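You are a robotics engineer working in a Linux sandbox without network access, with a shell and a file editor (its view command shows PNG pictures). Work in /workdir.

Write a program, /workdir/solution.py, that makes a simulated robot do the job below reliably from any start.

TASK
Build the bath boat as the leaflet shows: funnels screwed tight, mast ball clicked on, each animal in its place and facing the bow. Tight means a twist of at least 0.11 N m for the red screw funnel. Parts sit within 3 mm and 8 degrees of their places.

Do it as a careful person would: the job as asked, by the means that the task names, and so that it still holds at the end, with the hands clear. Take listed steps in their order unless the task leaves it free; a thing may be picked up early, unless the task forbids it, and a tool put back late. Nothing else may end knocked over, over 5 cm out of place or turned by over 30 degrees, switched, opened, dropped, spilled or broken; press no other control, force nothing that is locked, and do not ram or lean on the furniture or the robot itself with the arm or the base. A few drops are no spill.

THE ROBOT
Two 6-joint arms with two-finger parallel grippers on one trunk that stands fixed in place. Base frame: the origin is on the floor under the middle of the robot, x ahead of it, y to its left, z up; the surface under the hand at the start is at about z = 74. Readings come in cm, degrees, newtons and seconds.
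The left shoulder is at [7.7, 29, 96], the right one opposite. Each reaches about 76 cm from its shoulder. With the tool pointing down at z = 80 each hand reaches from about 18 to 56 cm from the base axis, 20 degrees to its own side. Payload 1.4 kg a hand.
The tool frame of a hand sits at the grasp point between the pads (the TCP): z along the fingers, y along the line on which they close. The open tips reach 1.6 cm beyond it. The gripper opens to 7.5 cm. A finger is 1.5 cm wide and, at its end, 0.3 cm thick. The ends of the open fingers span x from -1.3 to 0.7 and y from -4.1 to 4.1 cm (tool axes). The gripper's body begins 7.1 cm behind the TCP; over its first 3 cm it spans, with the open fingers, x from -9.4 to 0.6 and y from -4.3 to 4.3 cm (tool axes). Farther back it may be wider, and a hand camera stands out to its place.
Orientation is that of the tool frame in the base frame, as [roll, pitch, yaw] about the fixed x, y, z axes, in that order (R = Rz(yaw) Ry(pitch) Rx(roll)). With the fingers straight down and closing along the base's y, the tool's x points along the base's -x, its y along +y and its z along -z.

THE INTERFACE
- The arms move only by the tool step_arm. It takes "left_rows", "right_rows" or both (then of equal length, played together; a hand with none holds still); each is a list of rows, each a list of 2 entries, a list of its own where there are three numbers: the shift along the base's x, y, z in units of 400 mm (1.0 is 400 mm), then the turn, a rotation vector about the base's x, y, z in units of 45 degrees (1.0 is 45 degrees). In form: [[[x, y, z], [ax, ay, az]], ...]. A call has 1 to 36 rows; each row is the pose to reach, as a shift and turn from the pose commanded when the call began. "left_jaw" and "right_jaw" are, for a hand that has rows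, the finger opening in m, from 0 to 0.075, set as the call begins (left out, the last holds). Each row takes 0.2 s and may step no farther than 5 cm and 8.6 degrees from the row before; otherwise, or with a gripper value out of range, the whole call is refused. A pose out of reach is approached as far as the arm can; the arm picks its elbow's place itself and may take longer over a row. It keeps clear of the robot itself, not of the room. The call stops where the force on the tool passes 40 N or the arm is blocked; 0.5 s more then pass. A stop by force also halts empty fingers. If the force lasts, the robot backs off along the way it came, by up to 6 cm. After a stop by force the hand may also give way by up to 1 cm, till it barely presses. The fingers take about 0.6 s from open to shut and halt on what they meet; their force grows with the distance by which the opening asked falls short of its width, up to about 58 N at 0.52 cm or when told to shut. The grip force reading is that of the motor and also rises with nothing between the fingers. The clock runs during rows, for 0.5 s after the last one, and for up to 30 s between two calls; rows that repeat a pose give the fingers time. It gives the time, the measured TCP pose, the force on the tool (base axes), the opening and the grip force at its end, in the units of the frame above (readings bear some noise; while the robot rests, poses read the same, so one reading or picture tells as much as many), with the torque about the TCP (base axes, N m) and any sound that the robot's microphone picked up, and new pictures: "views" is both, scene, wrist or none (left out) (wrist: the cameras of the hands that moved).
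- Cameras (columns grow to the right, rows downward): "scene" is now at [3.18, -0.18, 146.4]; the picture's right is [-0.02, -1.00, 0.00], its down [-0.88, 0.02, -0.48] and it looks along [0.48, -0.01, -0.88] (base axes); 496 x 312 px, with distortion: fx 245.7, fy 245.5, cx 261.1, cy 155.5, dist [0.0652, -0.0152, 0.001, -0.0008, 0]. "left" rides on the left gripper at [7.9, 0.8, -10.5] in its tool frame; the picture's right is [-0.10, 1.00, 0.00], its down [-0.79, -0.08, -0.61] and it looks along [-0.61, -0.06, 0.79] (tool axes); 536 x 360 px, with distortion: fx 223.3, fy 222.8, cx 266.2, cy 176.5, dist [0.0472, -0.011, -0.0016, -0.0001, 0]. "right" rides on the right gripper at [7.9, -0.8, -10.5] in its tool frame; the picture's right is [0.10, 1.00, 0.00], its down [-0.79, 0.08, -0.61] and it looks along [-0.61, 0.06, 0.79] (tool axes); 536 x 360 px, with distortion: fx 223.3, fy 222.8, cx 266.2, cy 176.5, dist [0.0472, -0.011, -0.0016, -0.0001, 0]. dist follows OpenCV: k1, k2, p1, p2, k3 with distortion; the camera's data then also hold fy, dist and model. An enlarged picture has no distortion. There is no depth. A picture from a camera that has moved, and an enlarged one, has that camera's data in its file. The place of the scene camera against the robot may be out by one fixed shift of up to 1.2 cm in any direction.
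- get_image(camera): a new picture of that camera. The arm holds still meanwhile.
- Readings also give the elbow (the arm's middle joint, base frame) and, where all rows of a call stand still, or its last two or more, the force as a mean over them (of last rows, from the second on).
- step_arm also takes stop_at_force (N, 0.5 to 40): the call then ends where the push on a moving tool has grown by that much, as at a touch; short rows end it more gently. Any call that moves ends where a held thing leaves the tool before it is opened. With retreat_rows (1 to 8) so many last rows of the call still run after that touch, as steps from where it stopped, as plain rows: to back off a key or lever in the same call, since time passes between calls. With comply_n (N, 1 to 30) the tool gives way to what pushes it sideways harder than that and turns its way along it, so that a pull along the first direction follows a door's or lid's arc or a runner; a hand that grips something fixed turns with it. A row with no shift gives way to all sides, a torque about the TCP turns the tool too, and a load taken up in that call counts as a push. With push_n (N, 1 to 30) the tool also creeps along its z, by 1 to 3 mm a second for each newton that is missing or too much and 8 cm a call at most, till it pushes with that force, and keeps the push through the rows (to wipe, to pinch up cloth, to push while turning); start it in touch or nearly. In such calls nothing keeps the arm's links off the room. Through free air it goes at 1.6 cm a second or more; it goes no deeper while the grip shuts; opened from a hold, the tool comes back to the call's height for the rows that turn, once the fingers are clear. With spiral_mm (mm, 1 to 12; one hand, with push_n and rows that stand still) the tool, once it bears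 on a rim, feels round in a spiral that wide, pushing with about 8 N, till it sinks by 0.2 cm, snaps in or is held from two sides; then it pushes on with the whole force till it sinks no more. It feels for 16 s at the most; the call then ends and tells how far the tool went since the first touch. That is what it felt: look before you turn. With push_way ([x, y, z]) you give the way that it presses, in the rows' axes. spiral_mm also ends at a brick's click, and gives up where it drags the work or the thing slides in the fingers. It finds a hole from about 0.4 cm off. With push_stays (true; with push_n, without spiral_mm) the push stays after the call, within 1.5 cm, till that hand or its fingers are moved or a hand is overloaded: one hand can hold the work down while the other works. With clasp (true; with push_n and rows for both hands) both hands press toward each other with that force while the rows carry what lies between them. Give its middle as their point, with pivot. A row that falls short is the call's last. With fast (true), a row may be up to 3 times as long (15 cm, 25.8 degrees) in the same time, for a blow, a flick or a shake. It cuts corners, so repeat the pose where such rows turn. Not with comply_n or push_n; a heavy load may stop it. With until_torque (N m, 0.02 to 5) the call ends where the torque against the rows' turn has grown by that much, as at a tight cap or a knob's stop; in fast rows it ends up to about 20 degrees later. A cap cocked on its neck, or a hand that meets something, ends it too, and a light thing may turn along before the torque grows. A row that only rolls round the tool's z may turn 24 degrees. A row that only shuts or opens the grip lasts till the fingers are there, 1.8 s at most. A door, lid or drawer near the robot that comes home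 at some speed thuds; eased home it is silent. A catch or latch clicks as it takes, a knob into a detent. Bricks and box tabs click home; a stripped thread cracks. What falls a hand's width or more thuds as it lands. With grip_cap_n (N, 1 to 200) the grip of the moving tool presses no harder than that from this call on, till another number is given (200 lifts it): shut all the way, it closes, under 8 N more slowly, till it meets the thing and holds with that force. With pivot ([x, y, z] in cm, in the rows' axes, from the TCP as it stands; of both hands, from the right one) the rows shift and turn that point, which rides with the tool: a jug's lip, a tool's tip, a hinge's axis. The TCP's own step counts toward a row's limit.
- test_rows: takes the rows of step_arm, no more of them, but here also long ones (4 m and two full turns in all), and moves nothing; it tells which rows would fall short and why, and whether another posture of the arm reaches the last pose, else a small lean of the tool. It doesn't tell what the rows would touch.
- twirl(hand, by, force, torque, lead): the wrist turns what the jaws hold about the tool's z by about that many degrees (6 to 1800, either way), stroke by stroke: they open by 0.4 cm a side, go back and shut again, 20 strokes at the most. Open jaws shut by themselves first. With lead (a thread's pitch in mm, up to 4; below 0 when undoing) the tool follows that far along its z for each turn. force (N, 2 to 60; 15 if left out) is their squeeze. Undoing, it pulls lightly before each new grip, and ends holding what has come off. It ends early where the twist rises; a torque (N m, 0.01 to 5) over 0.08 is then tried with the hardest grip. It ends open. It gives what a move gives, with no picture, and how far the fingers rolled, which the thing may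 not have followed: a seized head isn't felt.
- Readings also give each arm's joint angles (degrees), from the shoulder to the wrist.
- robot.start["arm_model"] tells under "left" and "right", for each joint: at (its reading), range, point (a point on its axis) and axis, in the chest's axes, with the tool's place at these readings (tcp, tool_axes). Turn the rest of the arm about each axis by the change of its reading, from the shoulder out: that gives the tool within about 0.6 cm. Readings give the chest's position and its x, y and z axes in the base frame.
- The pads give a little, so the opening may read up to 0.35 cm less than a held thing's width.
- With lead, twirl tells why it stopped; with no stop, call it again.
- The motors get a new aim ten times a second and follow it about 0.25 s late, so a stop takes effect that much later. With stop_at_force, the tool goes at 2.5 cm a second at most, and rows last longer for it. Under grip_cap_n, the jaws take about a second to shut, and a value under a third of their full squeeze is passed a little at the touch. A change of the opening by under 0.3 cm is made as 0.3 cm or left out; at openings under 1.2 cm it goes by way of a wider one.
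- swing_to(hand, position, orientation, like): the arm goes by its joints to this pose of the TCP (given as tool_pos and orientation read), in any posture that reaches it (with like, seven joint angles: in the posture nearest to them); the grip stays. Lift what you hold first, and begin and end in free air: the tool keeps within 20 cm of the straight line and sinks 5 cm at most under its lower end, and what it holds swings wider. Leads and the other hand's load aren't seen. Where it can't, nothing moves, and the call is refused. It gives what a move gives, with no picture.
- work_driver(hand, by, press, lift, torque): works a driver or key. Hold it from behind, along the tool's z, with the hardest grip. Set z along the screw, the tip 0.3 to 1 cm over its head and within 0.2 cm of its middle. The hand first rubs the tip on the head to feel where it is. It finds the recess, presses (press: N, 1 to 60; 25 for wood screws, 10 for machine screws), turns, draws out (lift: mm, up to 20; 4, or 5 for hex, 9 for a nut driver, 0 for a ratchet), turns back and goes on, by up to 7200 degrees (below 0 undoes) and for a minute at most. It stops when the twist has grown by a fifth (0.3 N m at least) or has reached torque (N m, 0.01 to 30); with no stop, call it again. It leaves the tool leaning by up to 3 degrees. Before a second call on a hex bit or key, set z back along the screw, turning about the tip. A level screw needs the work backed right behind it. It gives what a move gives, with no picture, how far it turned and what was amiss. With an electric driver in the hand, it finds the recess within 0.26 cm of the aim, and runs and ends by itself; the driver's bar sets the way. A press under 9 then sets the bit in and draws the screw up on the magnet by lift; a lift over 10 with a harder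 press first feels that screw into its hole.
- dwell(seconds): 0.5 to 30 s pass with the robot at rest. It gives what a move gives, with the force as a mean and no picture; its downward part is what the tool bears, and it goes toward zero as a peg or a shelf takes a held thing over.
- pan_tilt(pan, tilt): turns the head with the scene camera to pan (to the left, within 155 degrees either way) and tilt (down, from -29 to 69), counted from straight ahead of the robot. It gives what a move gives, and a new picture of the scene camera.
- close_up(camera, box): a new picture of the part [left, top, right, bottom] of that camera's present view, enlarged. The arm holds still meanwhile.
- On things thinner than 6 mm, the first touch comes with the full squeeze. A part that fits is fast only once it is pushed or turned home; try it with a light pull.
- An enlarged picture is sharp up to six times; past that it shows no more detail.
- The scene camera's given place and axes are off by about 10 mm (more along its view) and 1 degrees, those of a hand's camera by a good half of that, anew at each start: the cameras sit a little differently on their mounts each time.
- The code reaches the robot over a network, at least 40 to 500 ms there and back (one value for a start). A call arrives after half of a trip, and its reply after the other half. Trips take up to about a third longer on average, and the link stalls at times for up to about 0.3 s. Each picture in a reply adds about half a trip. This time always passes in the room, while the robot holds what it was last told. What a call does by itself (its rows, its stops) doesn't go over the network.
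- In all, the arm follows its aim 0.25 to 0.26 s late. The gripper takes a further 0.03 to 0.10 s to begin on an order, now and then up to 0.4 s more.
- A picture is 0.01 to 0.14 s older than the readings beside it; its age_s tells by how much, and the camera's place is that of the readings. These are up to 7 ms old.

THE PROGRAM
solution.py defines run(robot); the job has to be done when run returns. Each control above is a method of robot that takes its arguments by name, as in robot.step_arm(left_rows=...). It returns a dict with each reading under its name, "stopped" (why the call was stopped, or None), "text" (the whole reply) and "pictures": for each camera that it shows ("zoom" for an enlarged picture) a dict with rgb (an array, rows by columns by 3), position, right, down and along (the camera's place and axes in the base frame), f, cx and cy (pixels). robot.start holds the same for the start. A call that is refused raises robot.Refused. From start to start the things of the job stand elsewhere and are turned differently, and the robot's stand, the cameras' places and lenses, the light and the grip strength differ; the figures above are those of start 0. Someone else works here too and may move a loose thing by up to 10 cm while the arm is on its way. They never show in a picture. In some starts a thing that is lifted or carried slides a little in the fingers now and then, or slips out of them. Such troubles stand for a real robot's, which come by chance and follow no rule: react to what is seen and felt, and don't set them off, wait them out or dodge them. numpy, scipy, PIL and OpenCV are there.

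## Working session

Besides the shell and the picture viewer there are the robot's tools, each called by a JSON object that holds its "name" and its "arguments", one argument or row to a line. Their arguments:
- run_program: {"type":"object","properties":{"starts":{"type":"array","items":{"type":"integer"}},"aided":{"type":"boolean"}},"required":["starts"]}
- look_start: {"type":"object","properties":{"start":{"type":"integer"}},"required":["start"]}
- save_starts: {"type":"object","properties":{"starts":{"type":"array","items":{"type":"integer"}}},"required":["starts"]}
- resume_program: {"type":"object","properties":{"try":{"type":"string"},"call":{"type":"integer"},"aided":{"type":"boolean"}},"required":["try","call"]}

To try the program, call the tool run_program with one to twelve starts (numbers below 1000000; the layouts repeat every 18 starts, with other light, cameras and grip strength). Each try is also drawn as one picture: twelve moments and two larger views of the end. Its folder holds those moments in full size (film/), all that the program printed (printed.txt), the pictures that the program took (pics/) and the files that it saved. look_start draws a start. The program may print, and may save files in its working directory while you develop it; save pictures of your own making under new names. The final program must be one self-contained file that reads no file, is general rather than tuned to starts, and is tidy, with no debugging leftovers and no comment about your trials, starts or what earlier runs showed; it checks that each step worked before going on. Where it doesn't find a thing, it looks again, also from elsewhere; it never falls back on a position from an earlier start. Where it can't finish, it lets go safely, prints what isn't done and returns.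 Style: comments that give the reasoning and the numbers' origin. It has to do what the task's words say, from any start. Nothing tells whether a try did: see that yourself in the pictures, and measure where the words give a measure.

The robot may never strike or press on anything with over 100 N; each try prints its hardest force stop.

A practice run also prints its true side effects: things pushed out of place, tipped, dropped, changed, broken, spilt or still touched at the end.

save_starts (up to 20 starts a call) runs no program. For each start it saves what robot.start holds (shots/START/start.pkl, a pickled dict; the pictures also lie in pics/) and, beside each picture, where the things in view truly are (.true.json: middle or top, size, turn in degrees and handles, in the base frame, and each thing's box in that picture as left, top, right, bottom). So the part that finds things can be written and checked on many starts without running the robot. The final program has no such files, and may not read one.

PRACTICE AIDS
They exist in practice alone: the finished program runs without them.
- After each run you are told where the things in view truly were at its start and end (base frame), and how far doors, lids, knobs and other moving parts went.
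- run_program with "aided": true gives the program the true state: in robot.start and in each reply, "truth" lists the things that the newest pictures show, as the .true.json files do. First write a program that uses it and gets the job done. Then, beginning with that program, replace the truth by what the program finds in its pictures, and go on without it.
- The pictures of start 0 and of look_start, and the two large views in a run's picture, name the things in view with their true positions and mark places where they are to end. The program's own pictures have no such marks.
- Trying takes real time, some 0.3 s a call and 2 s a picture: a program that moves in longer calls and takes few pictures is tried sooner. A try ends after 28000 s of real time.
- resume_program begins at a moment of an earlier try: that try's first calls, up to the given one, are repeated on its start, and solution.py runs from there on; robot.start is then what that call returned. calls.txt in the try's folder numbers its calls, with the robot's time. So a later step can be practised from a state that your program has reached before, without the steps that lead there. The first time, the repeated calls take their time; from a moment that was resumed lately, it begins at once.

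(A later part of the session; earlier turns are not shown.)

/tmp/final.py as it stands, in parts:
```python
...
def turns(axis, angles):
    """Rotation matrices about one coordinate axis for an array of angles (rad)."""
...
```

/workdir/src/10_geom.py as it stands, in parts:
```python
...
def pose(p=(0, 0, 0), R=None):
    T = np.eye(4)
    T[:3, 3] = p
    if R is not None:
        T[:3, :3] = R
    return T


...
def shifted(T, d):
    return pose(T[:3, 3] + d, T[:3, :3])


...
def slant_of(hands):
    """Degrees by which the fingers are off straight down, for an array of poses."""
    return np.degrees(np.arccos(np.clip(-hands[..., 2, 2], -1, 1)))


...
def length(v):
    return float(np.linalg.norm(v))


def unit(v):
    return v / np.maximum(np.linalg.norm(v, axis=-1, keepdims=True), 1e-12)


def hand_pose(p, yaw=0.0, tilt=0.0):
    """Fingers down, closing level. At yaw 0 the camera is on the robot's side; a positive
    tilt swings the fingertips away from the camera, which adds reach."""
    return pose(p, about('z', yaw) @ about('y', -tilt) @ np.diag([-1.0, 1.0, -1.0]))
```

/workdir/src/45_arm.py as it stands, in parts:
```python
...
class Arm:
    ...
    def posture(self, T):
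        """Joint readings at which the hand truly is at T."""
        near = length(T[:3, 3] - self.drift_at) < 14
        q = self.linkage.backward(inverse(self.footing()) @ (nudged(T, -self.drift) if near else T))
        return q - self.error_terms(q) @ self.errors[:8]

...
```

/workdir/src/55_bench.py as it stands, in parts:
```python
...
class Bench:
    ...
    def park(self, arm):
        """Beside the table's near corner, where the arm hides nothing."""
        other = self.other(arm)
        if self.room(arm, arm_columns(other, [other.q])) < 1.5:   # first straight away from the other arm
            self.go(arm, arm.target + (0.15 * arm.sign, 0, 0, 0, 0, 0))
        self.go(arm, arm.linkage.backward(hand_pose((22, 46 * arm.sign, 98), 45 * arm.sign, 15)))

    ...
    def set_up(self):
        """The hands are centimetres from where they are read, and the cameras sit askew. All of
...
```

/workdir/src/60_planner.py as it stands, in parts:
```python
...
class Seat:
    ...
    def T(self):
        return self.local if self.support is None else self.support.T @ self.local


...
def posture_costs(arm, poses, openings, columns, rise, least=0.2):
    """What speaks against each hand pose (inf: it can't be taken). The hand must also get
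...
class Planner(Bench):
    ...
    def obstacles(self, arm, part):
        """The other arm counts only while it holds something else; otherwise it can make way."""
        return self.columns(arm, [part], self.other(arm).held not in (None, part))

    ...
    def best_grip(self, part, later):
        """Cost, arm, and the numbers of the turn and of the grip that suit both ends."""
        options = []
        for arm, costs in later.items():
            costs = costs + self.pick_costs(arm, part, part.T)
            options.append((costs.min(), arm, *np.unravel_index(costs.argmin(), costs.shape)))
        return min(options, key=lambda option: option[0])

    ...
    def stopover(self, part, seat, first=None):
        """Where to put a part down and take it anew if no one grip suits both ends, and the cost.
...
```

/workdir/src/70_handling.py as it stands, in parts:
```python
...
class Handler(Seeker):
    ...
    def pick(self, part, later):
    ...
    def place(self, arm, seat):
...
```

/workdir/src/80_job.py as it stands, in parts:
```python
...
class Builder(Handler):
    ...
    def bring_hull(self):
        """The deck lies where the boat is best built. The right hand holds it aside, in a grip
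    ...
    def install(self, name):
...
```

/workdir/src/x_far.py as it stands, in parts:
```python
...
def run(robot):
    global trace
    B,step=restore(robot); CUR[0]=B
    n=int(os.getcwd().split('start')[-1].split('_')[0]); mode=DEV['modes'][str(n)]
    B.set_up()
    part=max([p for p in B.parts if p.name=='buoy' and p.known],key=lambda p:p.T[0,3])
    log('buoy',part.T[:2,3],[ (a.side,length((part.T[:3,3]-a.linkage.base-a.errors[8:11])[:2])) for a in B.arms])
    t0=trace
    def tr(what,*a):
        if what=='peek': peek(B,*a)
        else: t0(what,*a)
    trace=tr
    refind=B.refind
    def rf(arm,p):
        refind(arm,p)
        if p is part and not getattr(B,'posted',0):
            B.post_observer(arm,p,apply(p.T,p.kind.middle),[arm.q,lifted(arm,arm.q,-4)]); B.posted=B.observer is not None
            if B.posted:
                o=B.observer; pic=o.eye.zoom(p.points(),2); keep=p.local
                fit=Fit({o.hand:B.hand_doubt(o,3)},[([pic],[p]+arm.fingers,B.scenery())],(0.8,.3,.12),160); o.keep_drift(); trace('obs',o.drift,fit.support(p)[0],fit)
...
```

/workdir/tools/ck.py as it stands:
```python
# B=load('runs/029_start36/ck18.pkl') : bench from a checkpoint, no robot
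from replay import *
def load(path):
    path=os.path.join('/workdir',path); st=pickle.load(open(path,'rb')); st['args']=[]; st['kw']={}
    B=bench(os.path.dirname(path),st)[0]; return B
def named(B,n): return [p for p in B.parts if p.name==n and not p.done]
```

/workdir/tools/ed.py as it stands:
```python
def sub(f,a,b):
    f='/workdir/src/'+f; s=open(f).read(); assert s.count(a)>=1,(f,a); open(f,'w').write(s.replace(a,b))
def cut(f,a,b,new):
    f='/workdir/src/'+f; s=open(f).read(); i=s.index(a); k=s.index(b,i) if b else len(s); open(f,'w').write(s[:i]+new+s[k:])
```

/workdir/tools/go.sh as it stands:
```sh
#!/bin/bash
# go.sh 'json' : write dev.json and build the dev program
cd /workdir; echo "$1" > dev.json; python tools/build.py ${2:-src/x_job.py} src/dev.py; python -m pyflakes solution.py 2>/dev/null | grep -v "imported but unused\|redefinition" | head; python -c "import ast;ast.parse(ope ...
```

{"name": "run_program", "arguments": {
  "starts": [7,25,43,79,97,115,61,133,151,169,187,205]
}}

```text
start 7: the program ran to its end; ended at 142 s after 133 calls; force stops 0; side effects: none; picture: runs/033_start7/film.png
truly, at the start (base frame, cm): blue boat hull middle [54.1, 4.8, 80.1], turned -90.0 degrees; steel ballast bar middle [38.0, 29.5, 74.8], turned -2.0 degrees; red paddle wheel middle [33.1, 39.3, 76.1], turned -7.0 degrees; cream boat deck middle [37.3, 5.0, 75.4], turned -90.0 degrees; white boat cabin middle [52.7, 30.1, 76.0], turned 138.0 degrees; green cabin roof middle [56.2, 56.1, 74.5], turned 72.0 degrees; brown boat mast middle [47.2, -28.7, 80.3], turned -119.0 degrees; striped lifebuoy middle [40.4, -18.1, 74.6], turned 140.0 degrees; striped lifebuoy middle [71.3, 4.6, 74.6], turned 93.0 degrees; yellow pennant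 middle [71.0, -14.1, 75.5], turned 78.0 degrees; giraffe body middle [46.8, -20.7, 77.4], turned 146.0 degrees; giraffe head middle [68.7, -35.6, 75.8], turned 81.0 degrees; lion body middle [40.5, -26.7, 76.3], turned -21.0 degrees; lion head middle [57.0, -24.8, 75.8], turned -137.0 degrees; fox body middle [50.3, -34.6, 76.3], turned -19.0 degrees; fox head middle [31.6, -26.4, 75.7], turned -147.0 degrees
truly, at the end (base frame, cm): blue boat hull middle [54.1, 4.8, 80.1], turned -90.0 degrees; steel ballast bar middle [38.0, 29.5, 74.8], turned -2.0 degrees; red paddle wheel middle [33.1, 39.3, 76.1], turned -7.0 degrees; cream boat deck middle [37.3, 5.0, 75.4], turned -90.0 degrees; white boat cabin middle [52.7, 30.1, 76.0], turned 138.0 degrees; green cabin roof middle [56.2, 56.1, 74.5], turned 72.0 degrees; brown boat mast middle [47.2, -28.7, 80.3], turned -119.0 degrees; striped lifebuoy middle [40.4, -18.1, 74.6], turned 140.0 degrees; striped lifebuoy middle [71.3, 4.6, 74.6], turned 93.0 degrees; yellow pennant middle [71.0, -14.1, 75.5], turned 78.0 degrees; giraffe body middle [46.8, -20.7, 77.4], turned 146.0 degrees; giraffe head middle [68.7, -35.6, 75.8], turned 81.0 degrees; lion body middle [40.5, -26.7, 76.3], turned -21.0 degrees; lion head middle [57.0, -24.8, 75.8], turned -137.0 degrees; fox body middle [50.3, -34.6, 76.3], turned -19.0 degrees; fox head middle [31.6, -26.4, 75.7], turned -147.0 degrees
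TROUBLE grip the buoy is out of reach

start 25: the program ran to its end; ended at 158 s after 134 calls; force stops 0; side effects: none; picture: runs/033_start25/film.png
truly, at the start (base frame, cm): blue boat hull middle [54.1, 4.8, 80.1], turned -90.0 degrees; steel ballast bar middle [38.0, 29.5, 74.8], turned -2.0 degrees; red paddle wheel middle [33.1, 39.3, 76.1], turned -7.0 degrees; cream boat deck middle [37.3, 5.0, 75.4], turned -90.0 degrees; white boat cabin middle [52.7, 30.1, 76.0], turned 138.0 degrees; green cabin roof middle [56.2, 56.1, 74.5], turned 72.0 degrees; brown boat mast middle [47.2, -28.7, 80.3], turned -119.0 degrees; striped lifebuoy middle [40.4, -18.1, 74.6], turned 140.0 degrees; striped lifebuoy middle [71.3, 4.6, 74.6], turned 93.0 degrees; yellow pennant middle [71.0, -14.1, 75.5], turned 78.0 degrees; giraffe body middle [46.8, -20.7, 77.4], turned 146.0 degrees; giraffe head middle [68.7, -35.6, 75.8], turned 81.0 degrees; lion body middle [40.5, -26.7, 76.3], turned -21.0 degrees; fox body middle [50.3, -34.6, 76.3], turned -19.0 degrees; fox head middle [31.6, -26.4, 75.7], turned -147.0 degrees; red screw funnel middle [64.6, 8.8, 75.8], turned -140.0 degrees
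truly, at the end (base frame, cm): blue boat hull middle [54.1, 4.8, 80.1], turned -90.0 degrees; steel ballast bar middle [38.0, 29.5, 74.8], turned -2.0 degrees; red paddle wheel middle [33.1, 39.3, 76.1], turned -7.0 degrees; cream boat deck middle [37.3, 5.0, 75.4], turned -90.0 degrees; white boat cabin middle [52.7, 30.1, 76.0], turned 138.0 degrees; green cabin roof middle [56.2, 56.1, 74.5], turned 72.0 degrees; brown boat mast middle [47.2, -28.7, 80.3], turned -119.0 degrees; striped lifebuoy middle [40.4, -18.1, 74.6], turned 140.0 degrees; striped lifebuoy middle [71.3, 4.6, 74.6], turned 93.0 degrees; yellow pennant middle [71.0, -14.1, 75.5], turned 78.0 degrees; giraffe body middle [46.8, -20.7, 77.4], turned 146.0 degrees; giraffe head middle [68.7, -35.6, 75.8], turned 81.0 degrees; lion body middle [40.5, -26.7, 76.3], turned -21.0 degrees; lion head middle [57.0, -24.8, 75.8], turned -137.0 degrees; fox body middle [50.3, -34.6, 76.3], turned -19.0 degrees; fox head middle [31.6, -26.4, 75.7], turned -147.0 degrees
TROUBLE grip the buoy is out of reach

start 43: the program ran to its end; ended at 205 s after 129 calls; force stops 0; side effects: none; picture: runs/033_start43/film.png
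truly, at the start (base frame, cm): blue boat hull middle [54.1, 4.8, 80.1], turned -90.0 degrees; steel ballast bar middle [38.0, 29.5, 74.8], turned -2.0 degrees; red paddle wheel middle [33.1, 39.3, 76.1], turned -7.0 degrees; cream boat deck middle [37.3, 5.0, 75.4], turned -90.0 degrees; white boat cabin middle [52.7, 30.1, 76.0], turned 138.0 degrees; green cabin roof middle [56.2, 56.1, 74.5], turned 72.0 degrees; brown boat mast middle [47.2, -28.7, 80.3], turned -119.0 degrees; striped lifebuoy middle [40.4, -18.1, 74.6], turned 140.0 degrees; striped lifebuoy middle [71.3, 4.6, 74.6], turned 93.0 degrees; yellow pennant middle [71.0, -14.1, 75.5], turned 78.0 degrees; giraffe body middle [46.8, -20.7, 77.4], turned 146.0 degrees; giraffe head middle [68.7, -35.6, 75.8], turned 81.0 degrees; lion body middle [40.5, -26.7, 76.3], turned -21.0 degrees; lion head middle [57.0, -24.8, 75.8], turned -137.0 degrees; fox body middle [50.3, -34.6, 76.3], turned -19.0 degrees; fox head middle [31.6, -26.4, 75.7], turned -147.0 degrees
truly, at the end (base frame, cm): blue boat hull middle [54.1, 4.8, 80.1], turned -90.0 degrees; steel ballast bar middle [38.0, 29.5, 74.8], turned -2.0 degrees; red paddle wheel middle [33.1, 39.3, 76.1], turned -7.0 degrees; cream boat deck middle [37.3, 5.0, 75.4], turned -90.0 degrees; white boat cabin middle [52.7, 30.1, 76.0], turned 138.0 degrees; green cabin roof middle [56.2, 56.1, 74.5], turned 72.0 degrees; brown boat mast middle [47.2, -28.7, 80.3], turned -119.0 degrees; striped lifebuoy middle [40.4, -18.1, 74.6], turned 140.0 degrees; striped lifebuoy middle [71.3, 4.6, 74.6], turned 93.0 degrees; yellow pennant middle [71.0, -14.1, 75.5], turned 78.0 degrees; giraffe body middle [46.8, -20.7, 77.4], turned 146.0 degrees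; giraffe head middle [68.7, -35.6, 75.8], turned 81.0 degrees; lion body middle [40.5, -26.7, 76.3], turned -21.0 degrees; lion head middle [57.0, -24.8, 75.8], turned -137.0 degrees; fox body middle [50.3, -34.6, 76.3], turned -19.0 degrees; fox head middle [31.6, -26.4, 75.7], turned -147.0 degrees
TROUBLE grip the buoy is out of reach

start 79: the program ran to its end; ended at 155 s after 128 calls; force stops 0; side effects: none; picture: runs/033_start79/film.png
truly, at the start (base frame, cm): blue boat hull middle [54.1, 4.8, 80.1], turned -90.0 degrees; steel ballast bar middle [38.0, 29.5, 74.8], turned -2.0 degrees; red paddle wheel middle [33.1, 39.3, 76.1], turned -7.0 degrees; cream boat deck middle [37.3, 5.0, 75.4], turned -90.0 degrees; white boat cabin middle [52.7, 30.1, 76.0], turned 138.0 degrees; green cabin roof middle [56.2, 56.1, 74.5], turned 72.0 degrees; brown boat mast middle [47.2, -28.7, 80.3], turned -119.0 degrees; striped lifebuoy middle [40.4, -18.1, 74.6], turned 140.0 degrees; striped lifebuoy middle [71.3, 4.6, 74.6], turned 93.0 degrees; yellow pennant middle [71.0, -14.1, 75.5], turned 78.0 degrees; giraffe body middle [46.8, -20.7, 77.4], turned 146.0 degrees; giraffe head middle [68.7, -35.6, 75.8], turned 81.0 degrees; lion body middle [40.5, -26.7, 76.3], turned -21.0 degrees; lion head middle [57.0, -24.8, 75.8], turned -137.0 degrees; fox body middle [50.3, -34.6, 76.3], turned -19.0 degrees; fox head middle [31.6, -26.4, 75.7], turned -147.0 degrees
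truly, at the end (base frame, cm): blue boat hull middle [54.1, 4.8, 80.1], turned -90.0 degrees; steel ballast bar middle [38.0, 29.5, 74.8], turned -2.0 degrees; red paddle wheel middle [33.1, 39.3, 76.1], turned -7.0 degrees; cream boat deck middle [37.3, 5.0, 75.4], turned -90.0 degrees; white boat cabin middle [52.7, 30.1, 76.0], turned 138.0 degrees; green cabin roof middle [56.2, 56.1, 74.5], turned 72.0 degrees; brown boat mast middle [47.2, -28.7, 80.3], turned -119.0 degrees; striped lifebuoy middle [40.4, -18.1, 74.6], turned 140.0 degrees; striped lifebuoy middle [71.3, 4.6, 74.6], turned 93.0 degrees; yellow pennant middle [71.0, -14.1, 75.5], turned 78.0 degrees; giraffe body middle [46.8, -20.7, 77.4], turned 146.0 degrees; giraffe head middle [68.7, -35.6, 75.8], turned 81.0 degrees; lion body middle [40.5, -26.7, 76.3], turned -21.0 degrees; lion head middle [57.0, -24.8, 75.8], turned -137.0 degrees; fox body middle [50.3, -34.6, 76.3], turned -19.0 degrees; fox head middle [31.6, -26.4, 75.7], turned -147.0 degrees
TROUBLE grip the buoy is out of reach

start 97: the program ran to its end; ended at 154 s after 133 calls; force stops 0; side effects: none; picture: runs/033_start97/film.png
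truly, at the start (base frame, cm): blue boat hull middle [54.1, 4.8, 80.1], turned -90.0 degrees; steel ballast bar middle [38.0, 29.5, 74.8], turned -2.0 degrees; red paddle wheel middle [33.1, 39.3, 76.1], turned -7.0 degrees; cream boat deck middle [37.3, 5.0, 75.4], turned -90.0 degrees; white boat cabin middle [52.7, 30.1, 76.0], turned 138.0 degrees; green cabin roof middle [56.2, 56.1, 74.5], turned 72.0 degrees; brown boat mast middle [47.2, -28.7, 80.3], turned -119.0 degrees; striped lifebuoy middle [40.4, -18.1, 74.6], turned 140.0 degrees; striped lifebuoy middle [71.3, 4.6, 74.6], turned 93.0 degrees; yellow pennant middle [71.0, -14.1, 75.5], turned 78.0 degrees; giraffe body middle [46.8, -20.7, 77.4], turned 146.0 degrees; giraffe head middle [68.7, -35.6, 75.8], turned 81.0 degrees; lion body middle [40.5, -26.7, 76.3], turned -21.0 degrees; lion head middle [57.0, -24.8, 75.8], turned -137.0 degrees; fox body middle [50.3, -34.6, 76.3], turned -19.0 degrees; fox head middle [31.6, -26.4, 75.7], turned -147.0 degrees
truly, at the end (base frame, cm): blue boat hull middle [54.1, 4.8, 80.1], turned -90.0 degrees; steel ballast bar middle [38.0, 29.5, 74.8], turned -2.0 degrees; red paddle wheel middle [33.1, 39.3, 76.1], turned -7.0 degrees; cream boat deck middle [37.3, 5.0, 75.4], turned -90.0 degrees; white boat cabin middle [52.7, 30.1, 76.0], turned 138.0 degrees; green cabin roof middle [56.2, 56.1, 74.5], turned 72.0 degrees; brown boat mast middle [47.2, -28.7, 80.3], turned -119.0 degrees; striped lifebuoy middle [40.4, -18.1, 74.6], turned 140.0 degrees; striped lifebuoy middle [71.3, 4.6, 74.6], turned 93.0 degrees; yellow pennant middle [71.0, -14.1, 75.5], turned 78.0 degrees; giraffe body middle [46.8, -20.7, 77.4], turned 146.0 degrees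; giraffe head middle [68.7, -35.6, 75.8], turned 81.0 degrees; lion body middle [40.5, -26.7, 76.3], turned -21.0 degrees; lion head middle [57.0, -24.8, 75.8], turned -137.0 degrees; fox body middle [50.3, -34.6, 76.3], turned -19.0 degrees; fox head middle [31.6, -26.4, 75.7], turned -147.0 degrees
TROUBLE grip the buoy is out of reach

start 115: the program ran to its end; ended at 159 s after 129 calls; force stops 0; side effects: none; picture: runs/033_start115/film.png
truly, at the start (base frame, cm): blue boat hull middle [54.1, 4.8, 80.1], turned -90.0 degrees; steel ballast bar middle [38.0, 29.5, 74.8], turned -2.0 degrees; red paddle wheel middle [33.1, 39.3, 76.1], turned -7.0 degrees; cream boat deck middle [37.3, 5.0, 75.4], turned -90.0 degrees; white boat cabin middle [52.7, 30.1, 76.0], turned 138.0 degrees; green cabin roof middle [56.2, 56.1, 74.5], turned 72.0 degrees; brown boat mast middle [47.2, -28.7, 80.3], turned -119.0 degrees; striped lifebuoy middle [40.4, -18.1, 74.6], turned 140.0 degrees; striped lifebuoy middle [71.3, 4.6, 74.6], turned 93.0 degrees; yellow pennant middle [71.0, -14.1, 75.5], turned 78.0 degrees; giraffe body middle [46.8, -20.7, 77.4], turned 146.0 degrees; giraffe head middle [68.7, -35.6, 75.8], turned 81.0 degrees; lion body middle [40.5, -26.7, 76.3], turned -21.0 degrees; lion head middle [57.0, -24.8, 75.8], turned -137.0 degrees; fox body middle [50.3, -34.6, 76.3], turned -19.0 degrees; fox head middle [31.6, -26.4, 75.7], turned -147.0 degrees
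truly, at the end (base frame, cm): blue boat hull middle [54.1, 4.8, 80.1], turned -90.0 degrees; steel ballast bar middle [38.0, 29.5, 74.8], turned -2.0 degrees; red paddle wheel middle [33.1, 39.3, 76.1], turned -7.0 degrees; cream boat deck middle [37.3, 5.0, 75.4], turned -90.0 degrees; white boat cabin middle [52.7, 30.1, 76.0], turned 138.0 degrees; green cabin roof middle [56.2, 56.1, 74.5], turned 72.0 degrees; brown boat mast middle [47.2, -28.7, 80.3], turned -119.0 degrees; striped lifebuoy middle [40.4, -18.1, 74.6], turned 140.0 degrees; striped lifebuoy middle [71.3, 4.6, 74.6], turned 93.0 degrees; yellow pennant middle [71.0, -14.1, 75.5], turned 78.0 degrees; giraffe body middle [46.8, -20.7, 77.4], turned 146.0 degrees; giraffe head middle [68.7, -35.6, 75.8], turned 81.0 degrees; lion body middle [40.5, -26.7, 76.3], turned -21.0 degrees; lion head middle [57.0, -24.8, 75.8], turned -137.0 degrees; fox body middle [50.3, -34.6, 76.3], turned -19.0 degrees; fox head middle [31.6, -26.4, 75.7], turned -147.0 degrees
TROUBLE grip the buoy is out of reach

start 61: the program ran to its end; ended at 140 s after 130 calls; force stops 0; side effects: none; picture: runs/033_start61/film.png
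truly, at the start (base frame, cm): blue boat hull middle [54.1, 4.8, 80.1], turned -90.0 degrees; steel ballast bar middle [38.0, 29.5, 74.8], turned -2.0 degrees; red paddle wheel middle [33.1, 39.3, 76.1], turned -7.0 degrees; cream boat deck middle [37.3, 5.0, 75.4], turned -90.0 degrees; white boat cabin middle [52.7, 30.1, 76.0], turned 138.0 degrees; green cabin roof middle [56.2, 56.1, 74.5], turned 72.0 degrees; brown boat mast middle [47.2, -28.7, 80.3], turned -119.0 degrees; striped lifebuoy middle [40.4, -18.1, 74.6], turned 140.0 degrees; striped lifebuoy middle [71.3, 4.6, 74.6], turned 93.0 degrees; yellow pennant middle [71.0, -14.1, 75.5], turned 78.0 degrees; giraffe body middle [46.8, -20.7, 77.4], turned 146.0 degrees; giraffe head middle [68.7, -35.6, 75.8], turned 81.0 degrees; lion body middle [40.5, -26.7, 76.3], turned -21.0 degrees; lion head middle [57.0, -24.8, 75.8], turned -137.0 degrees; fox body middle [50.3, -34.6, 76.3], turned -19.0 degrees; fox head middle [31.6, -26.4, 75.7], turned -147.0 degrees
truly, at the end (base frame, cm): blue boat hull middle [54.1, 4.8, 80.1], turned -90.0 degrees; steel ballast bar middle [38.0, 29.5, 74.8], turned -2.0 degrees; red paddle wheel middle [33.1, 39.3, 76.1], turned -7.0 degrees; cream boat deck middle [37.3, 5.0, 75.4], turned -90.0 degrees; white boat cabin middle [52.7, 30.1, 76.0], turned 138.0 degrees; green cabin roof middle [56.2, 56.1, 74.5], turned 72.0 degrees; brown boat mast middle [47.2, -28.7, 80.3], turned -119.0 degrees; striped lifebuoy middle [40.4, -18.1, 74.6], turned 140.0 degrees; striped lifebuoy middle [71.3, 4.6, 74.6], turned 93.0 degrees; yellow pennant middle [71.0, -14.1, 75.5], turned 78.0 degrees; giraffe body middle [46.8, -20.7, 77.4], turned 146.0 degrees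; giraffe head middle [68.7, -35.6, 75.8], turned 81.0 degrees; lion body middle [40.5, -26.7, 76.3], turned -21.0 degrees; lion head middle [57.0, -24.8, 75.8], turned -137.0 degrees; fox body middle [50.3, -34.6, 76.3], turned -19.0 degrees; fox head middle [31.6, -26.4, 75.7], turned -147.0 degrees
TROUBLE drag the buoy is out of reach

start 133: the program ran to its end; ended at 139 s after 132 calls; force stops 0; side effects: none; picture: runs/033_start133/film.png
truly, at the start (base frame, cm): blue boat hull middle [54.1, 4.8, 80.1], turned -90.0 degrees; steel ballast bar middle [38.0, 29.5, 74.8], turned -2.0 degrees; red paddle wheel middle [33.1, 39.3, 76.1], turned -7.0 degrees; cream boat deck middle [37.3, 5.0, 75.4], turned -90.0 degrees; white boat cabin middle [52.7, 30.1, 76.0], turned 138.0 degrees; green cabin roof middle [56.2, 56.1, 74.5], turned 72.0 degrees; brown boat mast middle [47.2, -28.7, 80.3], turned -119.0 degrees; striped lifebuoy middle [40.4, -18.1, 74.6], turned 140.0 degrees; striped lifebuoy middle [71.3, 4.6, 74.6], turned 93.0 degrees; yellow pennant middle [71.0, -14.1, 75.5], turned 78.0 degrees; giraffe body middle [46.8, -20.7, 77.4], turned 146.0 degrees; giraffe head middle [68.7, -35.6, 75.8], turned 81.0 degrees; lion body middle [40.5, -26.7, 76.3], turned -21.0 degrees; lion head middle [57.0, -24.8, 75.8], turned -137.0 degrees; fox body middle [50.3, -34.6, 76.3], turned -19.0 degrees; fox head middle [31.6, -26.4, 75.7], turned -147.0 degrees
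truly, at the end (base frame, cm): blue boat hull middle [54.1, 4.8, 80.1], turned -90.0 degrees; steel ballast bar middle [38.0, 29.5, 74.8], turned -2.0 degrees; red paddle wheel middle [33.1, 39.3, 76.1], turned -7.0 degrees; cream boat deck middle [37.3, 5.0, 75.4], turned -90.0 degrees; white boat cabin middle [52.7, 30.1, 76.0], turned 138.0 degrees; green cabin roof middle [56.2, 56.1, 74.5], turned 72.0 degrees; brown boat mast middle [47.2, -28.7, 80.3], turned -119.0 degrees; striped lifebuoy middle [40.4, -18.1, 74.6], turned 140.0 degrees; striped lifebuoy middle [71.3, 4.6, 74.6], turned 93.0 degrees; yellow pennant middle [71.0, -14.1, 75.5], turned 78.0 degrees; giraffe body middle [46.8, -20.7, 77.4], turned 146.0 degrees; giraffe head middle [68.7, -35.6, 75.8], turned 81.0 degrees; lion body middle [40.5, -26.7, 76.3], turned -21.0 degrees; lion head middle [57.0, -24.8, 75.8], turned -137.0 degrees; fox body middle [50.3, -34.6, 76.3], turned -19.0 degrees; fox head middle [31.6, -26.4, 75.7], turned -147.0 degrees
TROUBLE drag the buoy is out of reach

start 151: the program ran to its end; ended at 145 s after 129 calls; force stops 0; side effects: none; picture: runs/033_start151/film.png
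truly, at the start (base frame, cm): blue boat hull middle [54.1, 4.8, 80.1], turned -90.0 degrees; steel ballast bar middle [38.0, 29.5, 74.8], turned -2.0 degrees; red paddle wheel middle [33.1, 39.3, 76.1], turned -7.0 degrees; cream boat deck middle [37.3, 5.0, 75.4], turned -90.0 degrees; white boat cabin middle [52.7, 30.1, 76.0], turned 138.0 degrees; green cabin roof middle [56.2, 56.1, 74.5], turned 72.0 degrees; brown boat mast middle [47.2, -28.7, 80.3], turned -119.0 degrees; striped lifebuoy middle [40.4, -18.1, 74.6], turned 140.0 degrees; striped lifebuoy middle [71.3, 4.6, 74.6], turned 93.0 degrees; yellow pennant middle [71.0, -14.1, 75.5], turned 78.0 degrees; giraffe body middle [46.8, -20.7, 77.4], turned 146.0 degrees; giraffe head middle [68.7, -35.6, 75.8], turned 81.0 degrees; lion body middle [40.5, -26.7, 76.3], turned -21.0 degrees; lion head middle [57.0, -24.8, 75.8], turned -137.0 degrees; fox body middle [50.3, -34.6, 76.3], turned -19.0 degrees; fox head middle [31.6, -26.4, 75.7], turned -147.0 degrees
truly, at the end (base frame, cm): blue boat hull middle [54.1, 4.8, 80.1], turned -90.0 degrees; steel ballast bar middle [38.0, 29.5, 74.8], turned -2.0 degrees; red paddle wheel middle [33.1, 39.3, 76.1], turned -7.0 degrees; cream boat deck middle [37.3, 5.0, 75.4], turned -90.0 degrees; white boat cabin middle [52.7, 30.1, 76.0], turned 138.0 degrees; green cabin roof middle [56.2, 56.1, 74.5], turned 72.0 degrees; brown boat mast middle [47.2, -28.7, 80.3], turned -119.0 degrees; striped lifebuoy middle [40.4, -18.1, 74.6], turned 140.0 degrees; striped lifebuoy middle [71.3, 4.6, 74.6], turned 93.0 degrees; yellow pennant middle [71.0, -14.1, 75.5], turned 78.0 degrees; giraffe body middle [46.8, -20.7, 77.4], turned 146.0 degrees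; giraffe head middle [68.7, -35.6, 75.8], turned 81.0 degrees; lion body middle [40.5, -26.7, 76.3], turned -21.0 degrees; lion head middle [57.0, -24.8, 75.8], turned -137.0 degrees; fox body middle [50.3, -34.6, 76.3], turned -19.0 degrees; fox head middle [31.6, -26.4, 75.7], turned -147.0 degrees
TROUBLE drag the buoy is out of reach

start 169: the program ran to its end; ended at 150 s after 132 calls; force stops 0; side effects: none; picture: runs/033_start169/film.png
truly, at the start (base frame, cm): blue boat hull middle [54.1, 4.8, 80.1], turned -90.0 degrees; steel ballast bar middle [38.0, 29.5, 74.8], turned -2.0 degrees; red paddle wheel middle [33.1, 39.3, 76.1], turned -7.0 degrees; cream boat deck middle [37.3, 5.0, 75.4], turned -90.0 degrees; white boat cabin middle [52.7, 30.1, 76.0], turned 138.0 degrees; green cabin roof middle [56.2, 56.1, 74.5], turned 72.0 degrees; brown boat mast middle [47.2, -28.7, 80.3], turned -119.0 degrees; striped lifebuoy middle [40.4, -18.1, 74.6], turned 140.0 degrees; striped lifebuoy middle [71.3, 4.6, 74.6], turned 93.0 degrees; yellow pennant middle [71.0, -14.1, 75.5], turned 78.0 degrees; giraffe body middle [46.8, -20.7, 77.4], turned 146.0 degrees; giraffe head middle [68.7, -35.6, 75.8], turned 81.0 degrees; lion body middle [40.5, -26.7, 76.3], turned -21.0 degrees; lion head middle [57.0, -24.8, 75.8], turned -137.0 degrees; fox body middle [50.3, -34.6, 76.3], turned -19.0 degrees; fox head middle [31.6, -26.4, 75.7], turned -147.0 degrees
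truly, at the end (base frame, cm): blue boat hull middle [54.1, 4.8, 80.1], turned -90.0 degrees; steel ballast bar middle [38.0, 29.5, 74.8], turned -2.0 degrees; red paddle wheel middle [33.1, 39.3, 76.1], turned -7.0 degrees; cream boat deck middle [37.3, 5.0, 75.4], turned -90.0 degrees; white boat cabin middle [52.7, 30.1, 76.0], turned 138.0 degrees; green cabin roof middle [56.2, 56.1, 74.5], turned 72.0 degrees; brown boat mast middle [47.2, -28.7, 80.3], turned -119.0 degrees; striped lifebuoy middle [40.4, -18.1, 74.6], turned 140.0 degrees; striped lifebuoy middle [71.3, 4.6, 74.6], turned 93.0 degrees; yellow pennant middle [71.0, -14.1, 75.5], turned 78.0 degrees; giraffe body middle [46.8, -20.7, 77.4], turned 146.0 degrees; giraffe head middle [68.7, -35.6, 75.8], turned 81.0 degrees; lion body middle [40.5, -26.7, 76.3], turned -21.0 degrees; lion head middle [57.0, -24.8, 75.8], turned -137.0 degrees; fox body middle [50.3, -34.6, 76.3], turned -19.0 degrees; fox head middle [31.6, -26.4, 75.7], turned -147.0 degrees
TROUBLE drag the buoy is out of reach

start 187: the program ran to its end; ended at 157 s after 130 calls; force stops 0; side effects: none; picture: runs/033_start187/film.png
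truly, at the start (base frame, cm): blue boat hull middle [54.1, 4.8, 80.1], turned -90.0 degrees; steel ballast bar middle [38.0, 29.5, 74.8], turned -2.0 degrees; red paddle wheel middle [33.1, 39.3, 76.1], turned -7.0 degrees; cream boat deck middle [37.3, 5.0, 75.4], turned -90.0 degrees; white boat cabin middle [52.7, 30.1, 76.0], turned 138.0 degrees; green cabin roof middle [56.2, 56.1, 74.5], turned 72.0 degrees; brown boat mast middle [47.2, -28.7, 80.3], turned -119.0 degrees; striped lifebuoy middle [40.4, -18.1, 74.6], turned 140.0 degrees; striped lifebuoy middle [71.3, 4.6, 74.6], turned 93.0 degrees; yellow pennant middle [71.0, -14.1, 75.5], turned 78.0 degrees; giraffe body middle [46.8, -20.7, 77.4], turned 146.0 degrees; giraffe head middle [68.7, -35.6, 75.8], turned 81.0 degrees; lion body middle [40.5, -26.7, 76.3], turned -21.0 degrees; lion head middle [57.0, -24.8, 75.8], turned -137.0 degrees; fox body middle [50.3, -34.6, 76.3], turned -19.0 degrees; fox head middle [31.6, -26.4, 75.7], turned -147.0 degrees
truly, at the end (base frame, cm): blue boat hull middle [54.1, 4.8, 80.1], turned -90.0 degrees; steel ballast bar middle [38.0, 29.5, 74.8], turned -2.0 degrees; red paddle wheel middle [33.1, 39.3, 76.1], turned -7.0 degrees; cream boat deck middle [37.3, 5.0, 75.4], turned -90.0 degrees; white boat cabin middle [52.7, 30.1, 76.0], turned 138.0 degrees; green cabin roof middle [56.2, 56.1, 74.5], turned 72.0 degrees; brown boat mast middle [47.2, -28.7, 80.3], turned -119.0 degrees; striped lifebuoy middle [40.4, -18.1, 74.6], turned 140.0 degrees; striped lifebuoy middle [71.3, 4.6, 74.6], turned 93.0 degrees; yellow pennant middle [71.0, -14.1, 75.5], turned 78.0 degrees; giraffe body middle [46.8, -20.7, 77.4], turned 146.0 degrees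; giraffe head middle [68.7, -35.6, 75.8], turned 81.0 degrees; lion body middle [40.5, -26.7, 76.3], turned -21.0 degrees; lion head middle [57.0, -24.8, 75.8], turned -137.0 degrees; fox body middle [50.3, -34.6, 76.3], turned -19.0 degrees; fox head middle [31.6, -26.4, 75.7], turned -147.0 degrees
TROUBLE drag the buoy is out of reach

start 205: the program ran to its end; ended at 184 s after 129 calls; force stops 0; side effects: none; picture: runs/033_start205/film.png
truly, at the start (base frame, cm): blue boat hull middle [54.1, 4.8, 80.1], turned -90.0 degrees; steel ballast bar middle [38.0, 29.5, 74.8], turned -2.0 degrees; red paddle wheel middle [33.1, 39.3, 76.1], turned -7.0 degrees; cream boat deck middle [37.3, 5.0, 75.4], turned -90.0 degrees; white boat cabin middle [52.7, 30.1, 76.0], turned 138.0 degrees; green cabin roof middle [56.2, 56.1, 74.5], turned 72.0 degrees; brown boat mast middle [47.2, -28.7, 80.3], turned -119.0 degrees; striped lifebuoy middle [40.4, -18.1, 74.6], turned 140.0 degrees; striped lifebuoy middle [71.3, 4.6, 74.6], turned 93.0 degrees; yellow pennant middle [71.0, -14.1, 75.5], turned 78.0 degrees; giraffe body middle [46.8, -20.7, 77.4], turned 146.0 degrees; giraffe head middle [68.7, -35.6, 75.8], turned 81.0 degrees; lion body middle [40.5, -26.7, 76.3], turned -21.0 degrees; lion head middle [57.0, -24.8, 75.8], turned -137.0 degrees; fox body middle [50.3, -34.6, 76.3], turned -19.0 degrees; fox head middle [31.6, -26.4, 75.7], turned -147.0 degrees
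truly, at the end (base frame, cm): blue boat hull middle [54.1, 4.8, 80.1], turned -90.0 degrees; steel ballast bar middle [38.0, 29.5, 74.8], turned -2.0 degrees; red paddle wheel middle [33.1, 39.3, 76.1], turned -7.0 degrees; cream boat deck middle [37.3, 5.0, 75.4], turned -90.0 degrees; white boat cabin middle [52.7, 30.1, 76.0], turned 138.0 degrees; green cabin roof middle [56.2, 56.1, 74.5], turned 72.0 degrees; brown boat mast middle [47.2, -28.7, 80.3], turned -119.0 degrees; striped lifebuoy middle [40.4, -18.1, 74.6], turned 140.0 degrees; striped lifebuoy middle [71.3, 4.6, 74.6], turned 93.0 degrees; yellow pennant middle [71.0, -14.1, 75.5], turned 78.0 degrees; giraffe body middle [46.8, -20.7, 77.4], turned 146.0 degrees; giraffe head middle [68.7, -35.6, 75.8], turned 81.0 degrees; lion body middle [40.5, -26.7, 76.3], turned -21.0 degrees; lion head middle [57.0, -24.8, 75.8], turned -137.0 degrees; fox body middle [50.3, -34.6, 76.3], turned -19.0 degrees; fox head middle [31.6, -26.4, 75.7], turned -147.0 degrees
TROUBLE drag the buoy is out of reach
```

```bash
cd /workdir && grep -h " buoy \[" runs/033_*/log.txt | cut -c1-200; cat tools/replay.py | head -60
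```

```text
 129  142 buoy [71.   4.8] [('left', 71.13841736882281), ('right', 73.91358379308339)]
 132  127 buoy [71.6   4.59] [('left', 71.24590144989234), ('right', 73.93405438232529)]
 129  132 buoy [71.46  4.25] [('left', 71.2279087924755), ('right', 73.87165541597976)]
 132  135 buoy [71.76  5.08] [('left', 71.18181611744915), ('right', 73.94411003694272)]
 130  140 buoy [71.07  4.68] [('left', 71.13214064647299), ('right', 73.95450989786295)]
 129  159 buoy [71.5   4.61] [('left', 71.20832817567303), ('right', 73.92457763572678)]
 134  142 buoy [72.19  4.4 ] [('left', 71.18691919967189), ('right', 73.91588148244917)]
 129  175 buoy [71.45  4.92] [('left', 71.21266838965066), ('right', 73.98417678700876)]
 130  128 buoy [70.91  5.02] [('left', 71.16184521361825), ('right', 73.87975870759549)]
  98  130 check mm hull [ 4 -2] ballast [ 4 -6] wheel [ 4 -4] deck [ 4 -1] cabin [ 6 -6] roof [10 -3] mast [ -2 -16] buoy [ -2 -13] buoy [  8 -14] pennant [  5 -17] giraffe body [ -2 -15] giraffe head
 133  130 buoy [71.6   4.28] [('left', 71.1330690025706), ('right', 73.89231583178035)]
 128  139 buoy [72.07  4.99] [('left', 71.2221352200905), ('right', 74.00123857561853)]
 133  138 buoy [71.33  4.23] [('left', 71.10604760662734), ('right', 73.84679499705723)]
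# offline replay of one vision step from snaps.pkl:  B,args,kw=bench(run,snap)
import os; os.environ['OFFLINE']='1'
from lib import *
import lib
from picmap import picmap
QUIET=[False]
class Fake:
    def __init__(s,d,start,n): s.m=picmap(d); s.start=start; s.n=n; s.t=0
    def pic(s,key):
        s.n+=1; f=s.m[s.n]; data=json.load(open(f+'.json')); data['rgb']=cv2.imread(f+'.png')[...,::-1]; return {'pictures':{key:data}}
    def get_image(s,camera): return s.pic(camera)
    def close_up(s,camera,box): return s.pic('zoom')
def snaps(d):
    out=[]
    with open(d+'/snaps.pkl','rb') as f:
        while True:
            try: out.append(pickle.load(f))
            except EOFError: return out
CACHE={}
def bench(d,st):
    if d not in CACHE:
        ck=pickle.load(open(sorted(glob.glob(d+'/ck*.pkl'))[0],'rb')); r=Fake(d,ck['start'],0); B=Builder(r); B.head=Eye(r,'scene',Frame(ck['headT']),ck['head']); B.all=list(B.parts); CACHE[d]=B
    B=CACHE[d]; B.robot.n=st['n']; lib.ROBOT[0]=B.robot; st=pickle.loads(pickle.dumps(st))
    B.parts=[]
    for s in st['parts']: B.parts.append(next(p for p in B.all if p.name==s['name'] and p not in B.parts))
    fr=lambda f:None if f is None else B.parts[f[1]] if f[0]=='part' else B.arms[f[1]].hand
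    B.__dict__.update(st['B']); B.head.frame.local=st['headT']; B.observer=None if st.get('observer') is None else B.arms[st['observer']]
    for a,s in zip(B.arms,st['arms']): a.camera.local=s.pop('camera'); a.held=fr(s.pop('held')); a.__dict__.update(s); a.update_frames()
    for p,s in zip(B.parts,st['parts']): p.parent=fr(s.pop('parent')); p.support=fr(s.pop('support',None)); p.__dict__.update(s)
    args=[B.arms[x[1]] if x[0]=='arm' else B.parts[x[1]] if x[0]=='part' else Seat(None if x[1] is None else B.parts[x[1]],*x[2:]) if x[0]=='seat' else x[1] for x in st['args']]
    return B,args,st['kw']
def name_of(st):
    for x in st['args']:
        if x[0]=='part': return st['parts'][x[1]]['name']
    if st['args']:
        h=st['arms'][st['args'][0][1]]['held']; return h and st['parts'][h[1]]['name']
src=open('/workdir/src/dev.py').read()
exec(src[src.index('ROBOT=[None]'):src.index('def check(b)')],vars(lib)); lib.LOG[0]=sys.stdout
os.makedirs('/workdir/off',exist_ok=True); os.chdir('/workdir/off')
def quiet(): lib.LOG[0]=open(os.devnull,'w'); lib.overlay=lambda *a:None
```

```bash
cd /workdir/tools && python - <<'P'
from ed import *
sub('x_far.py','''    B.set_up()
''','''    B.set_up()
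    B.bring_hull(); B.install('deck')
    far=max([p for p in B.parts if p.name=='buoy' and p.known],key=lambda p:p.T[0,3])
    for p in B.parts:
        if p.name in('funnel',) and p.known and length((p.T-far.T)[:3,3])<16:
            arm=B.pick(p,dict.fromkeys(B.arms,0)); keep=B.walls; B.walls=np.vstack([keep,np.float32([(58,8,1,0,76,14,14,1)])]); stop=B.stopover(p,None)[1]; B.walls=keep; B.place(arm,stop)
    for a in B.arms: B.park(a)
''')
P
cd /workdir; tools/go.sh '{"modes":{"7":"grip","25":"grip","79":"grip","61":"drag","133":"drag","151":"drag"}}' src/x_far.py
cat > tools/t49.py <<'P'
from ck import *
B=load('runs/032_start79/ck11.pkl')
p=max(named(B,'buoy'),key=lambda p:p.T[0,3])
class Stop(Exception): pass
def mw(arm): raise Stop
tips, extra = map(np.array, zip(*[
            (hand_pose((x, 0, z), 0, tilt) @ pose((-0.5, 0, -1.6)), cost) for tilt in range(46, 62, 2)
            for x, z, cost in ((-0.8, 1.0, 0), (-1.05, 1.15, 3), (-1.3, 1.2, 6))]))
arm=B.arms[0]; base=p.local; way=unit(np.append((p.T[:3,3]-arm.linkage.base)[:2],0))
for d in np.arange(-1,3,.25):
    p.local=shifted(base,way*d)
    poses=lambda drawn=0: p.T @ p.kind.turns[:, None] @ pose((-drawn, 0, 0)) @ tips
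    c=extra+sum(posture_costs(arm,poses(x),0,B.obstacles(arm,p),0) for x in (0,4))
    k=np.unravel_index(c.argmin(),c.shape)
    g=[]
    for lim in (3,7,20):
        keep=p.kind.costs; p.kind.costs=np.where(keep<lim,keep,np.inf); g.append(B.best_grip(p,dict.fromkeys(B.arms,0))[0]); p.kind.costs=keep
    print(d,'%.1f'%length((p.T[:3,3]-arm.linkage.base-arm.errors[8:11])[:2]),'%.1f'%c.min(),extra[k[1]],slant_of(poses()[k]).round(),np.degrees(arm.posture(poses()[k])).round(),np.round(g,1))
P
cd tools && python t49.py
```

```text
-1.0 70.2 3.6 0 56.0 [-22.  75.  36.  16.  -6.  -8.] [3. 3. 3.]
-0.75 70.4 3.7 0 56.0 [-22.  76.  34.  17.  -6.  -8.] [3.3 3.3 3.3]
-0.5 70.7 3.9 0 56.0 [-22.  77.  33.  18.  -6.  -8.] [3.7 3.7 3.7]
-0.25 70.9 4.1 0 56.0 [-22.  78.  30.  19.  -6.  -8.] [4.5 4.5 4.5]
0.0 71.2 4.4 0 56.0 [-22.  79.  28.  20.  -6.  -8.] [inf 8.6 8.6]
0.25 71.4 4.7 0 56.0 [-22.  80.  26.  21.  -6.  -8.] [inf 9.4 9.4]
0.5 71.7 5.0 0 56.0 [-22.  81.  23.  22.  -6.  -8.] [ inf  inf 12.6]
0.75 71.9 5.4 0 56.0 [-22.  83.  20.  24.  -6.  -8.] [ inf  inf 13.3]
1.0 72.2 5.9 0 56.0 [-22.  85.  17.  26.  -6.  -8.] [ inf  inf 14.5]
1.25 72.4 7.0 0 56.0 [-22.  87.  13.  28.  -6.  -8.] [inf inf inf]
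1.5 72.7 10.0 3 56.0 [-22.  86.  13.  28.  -6.  -8.] [inf inf inf]
1.75 72.9 13.0 6 56.0 [-22.  86.  13.  28.  -6.  -8.] [inf inf inf]
2.0 73.2 14.9 3 58.0 [-22.  86.  15.  24.  -6.  -7.] [inf inf inf]
2.25 73.4 15.9 6 58.0 [-22.  86.  15.  24.  -6.  -7.] [inf inf inf]
2.5 73.7 inf 0 46.0 [-24.  89.  -0.  50. -17. -21.] [inf inf inf]
2.75 73.9 inf 0 46.0 [-24.  89.  -0.  50. -17. -21.] [inf inf inf]
```

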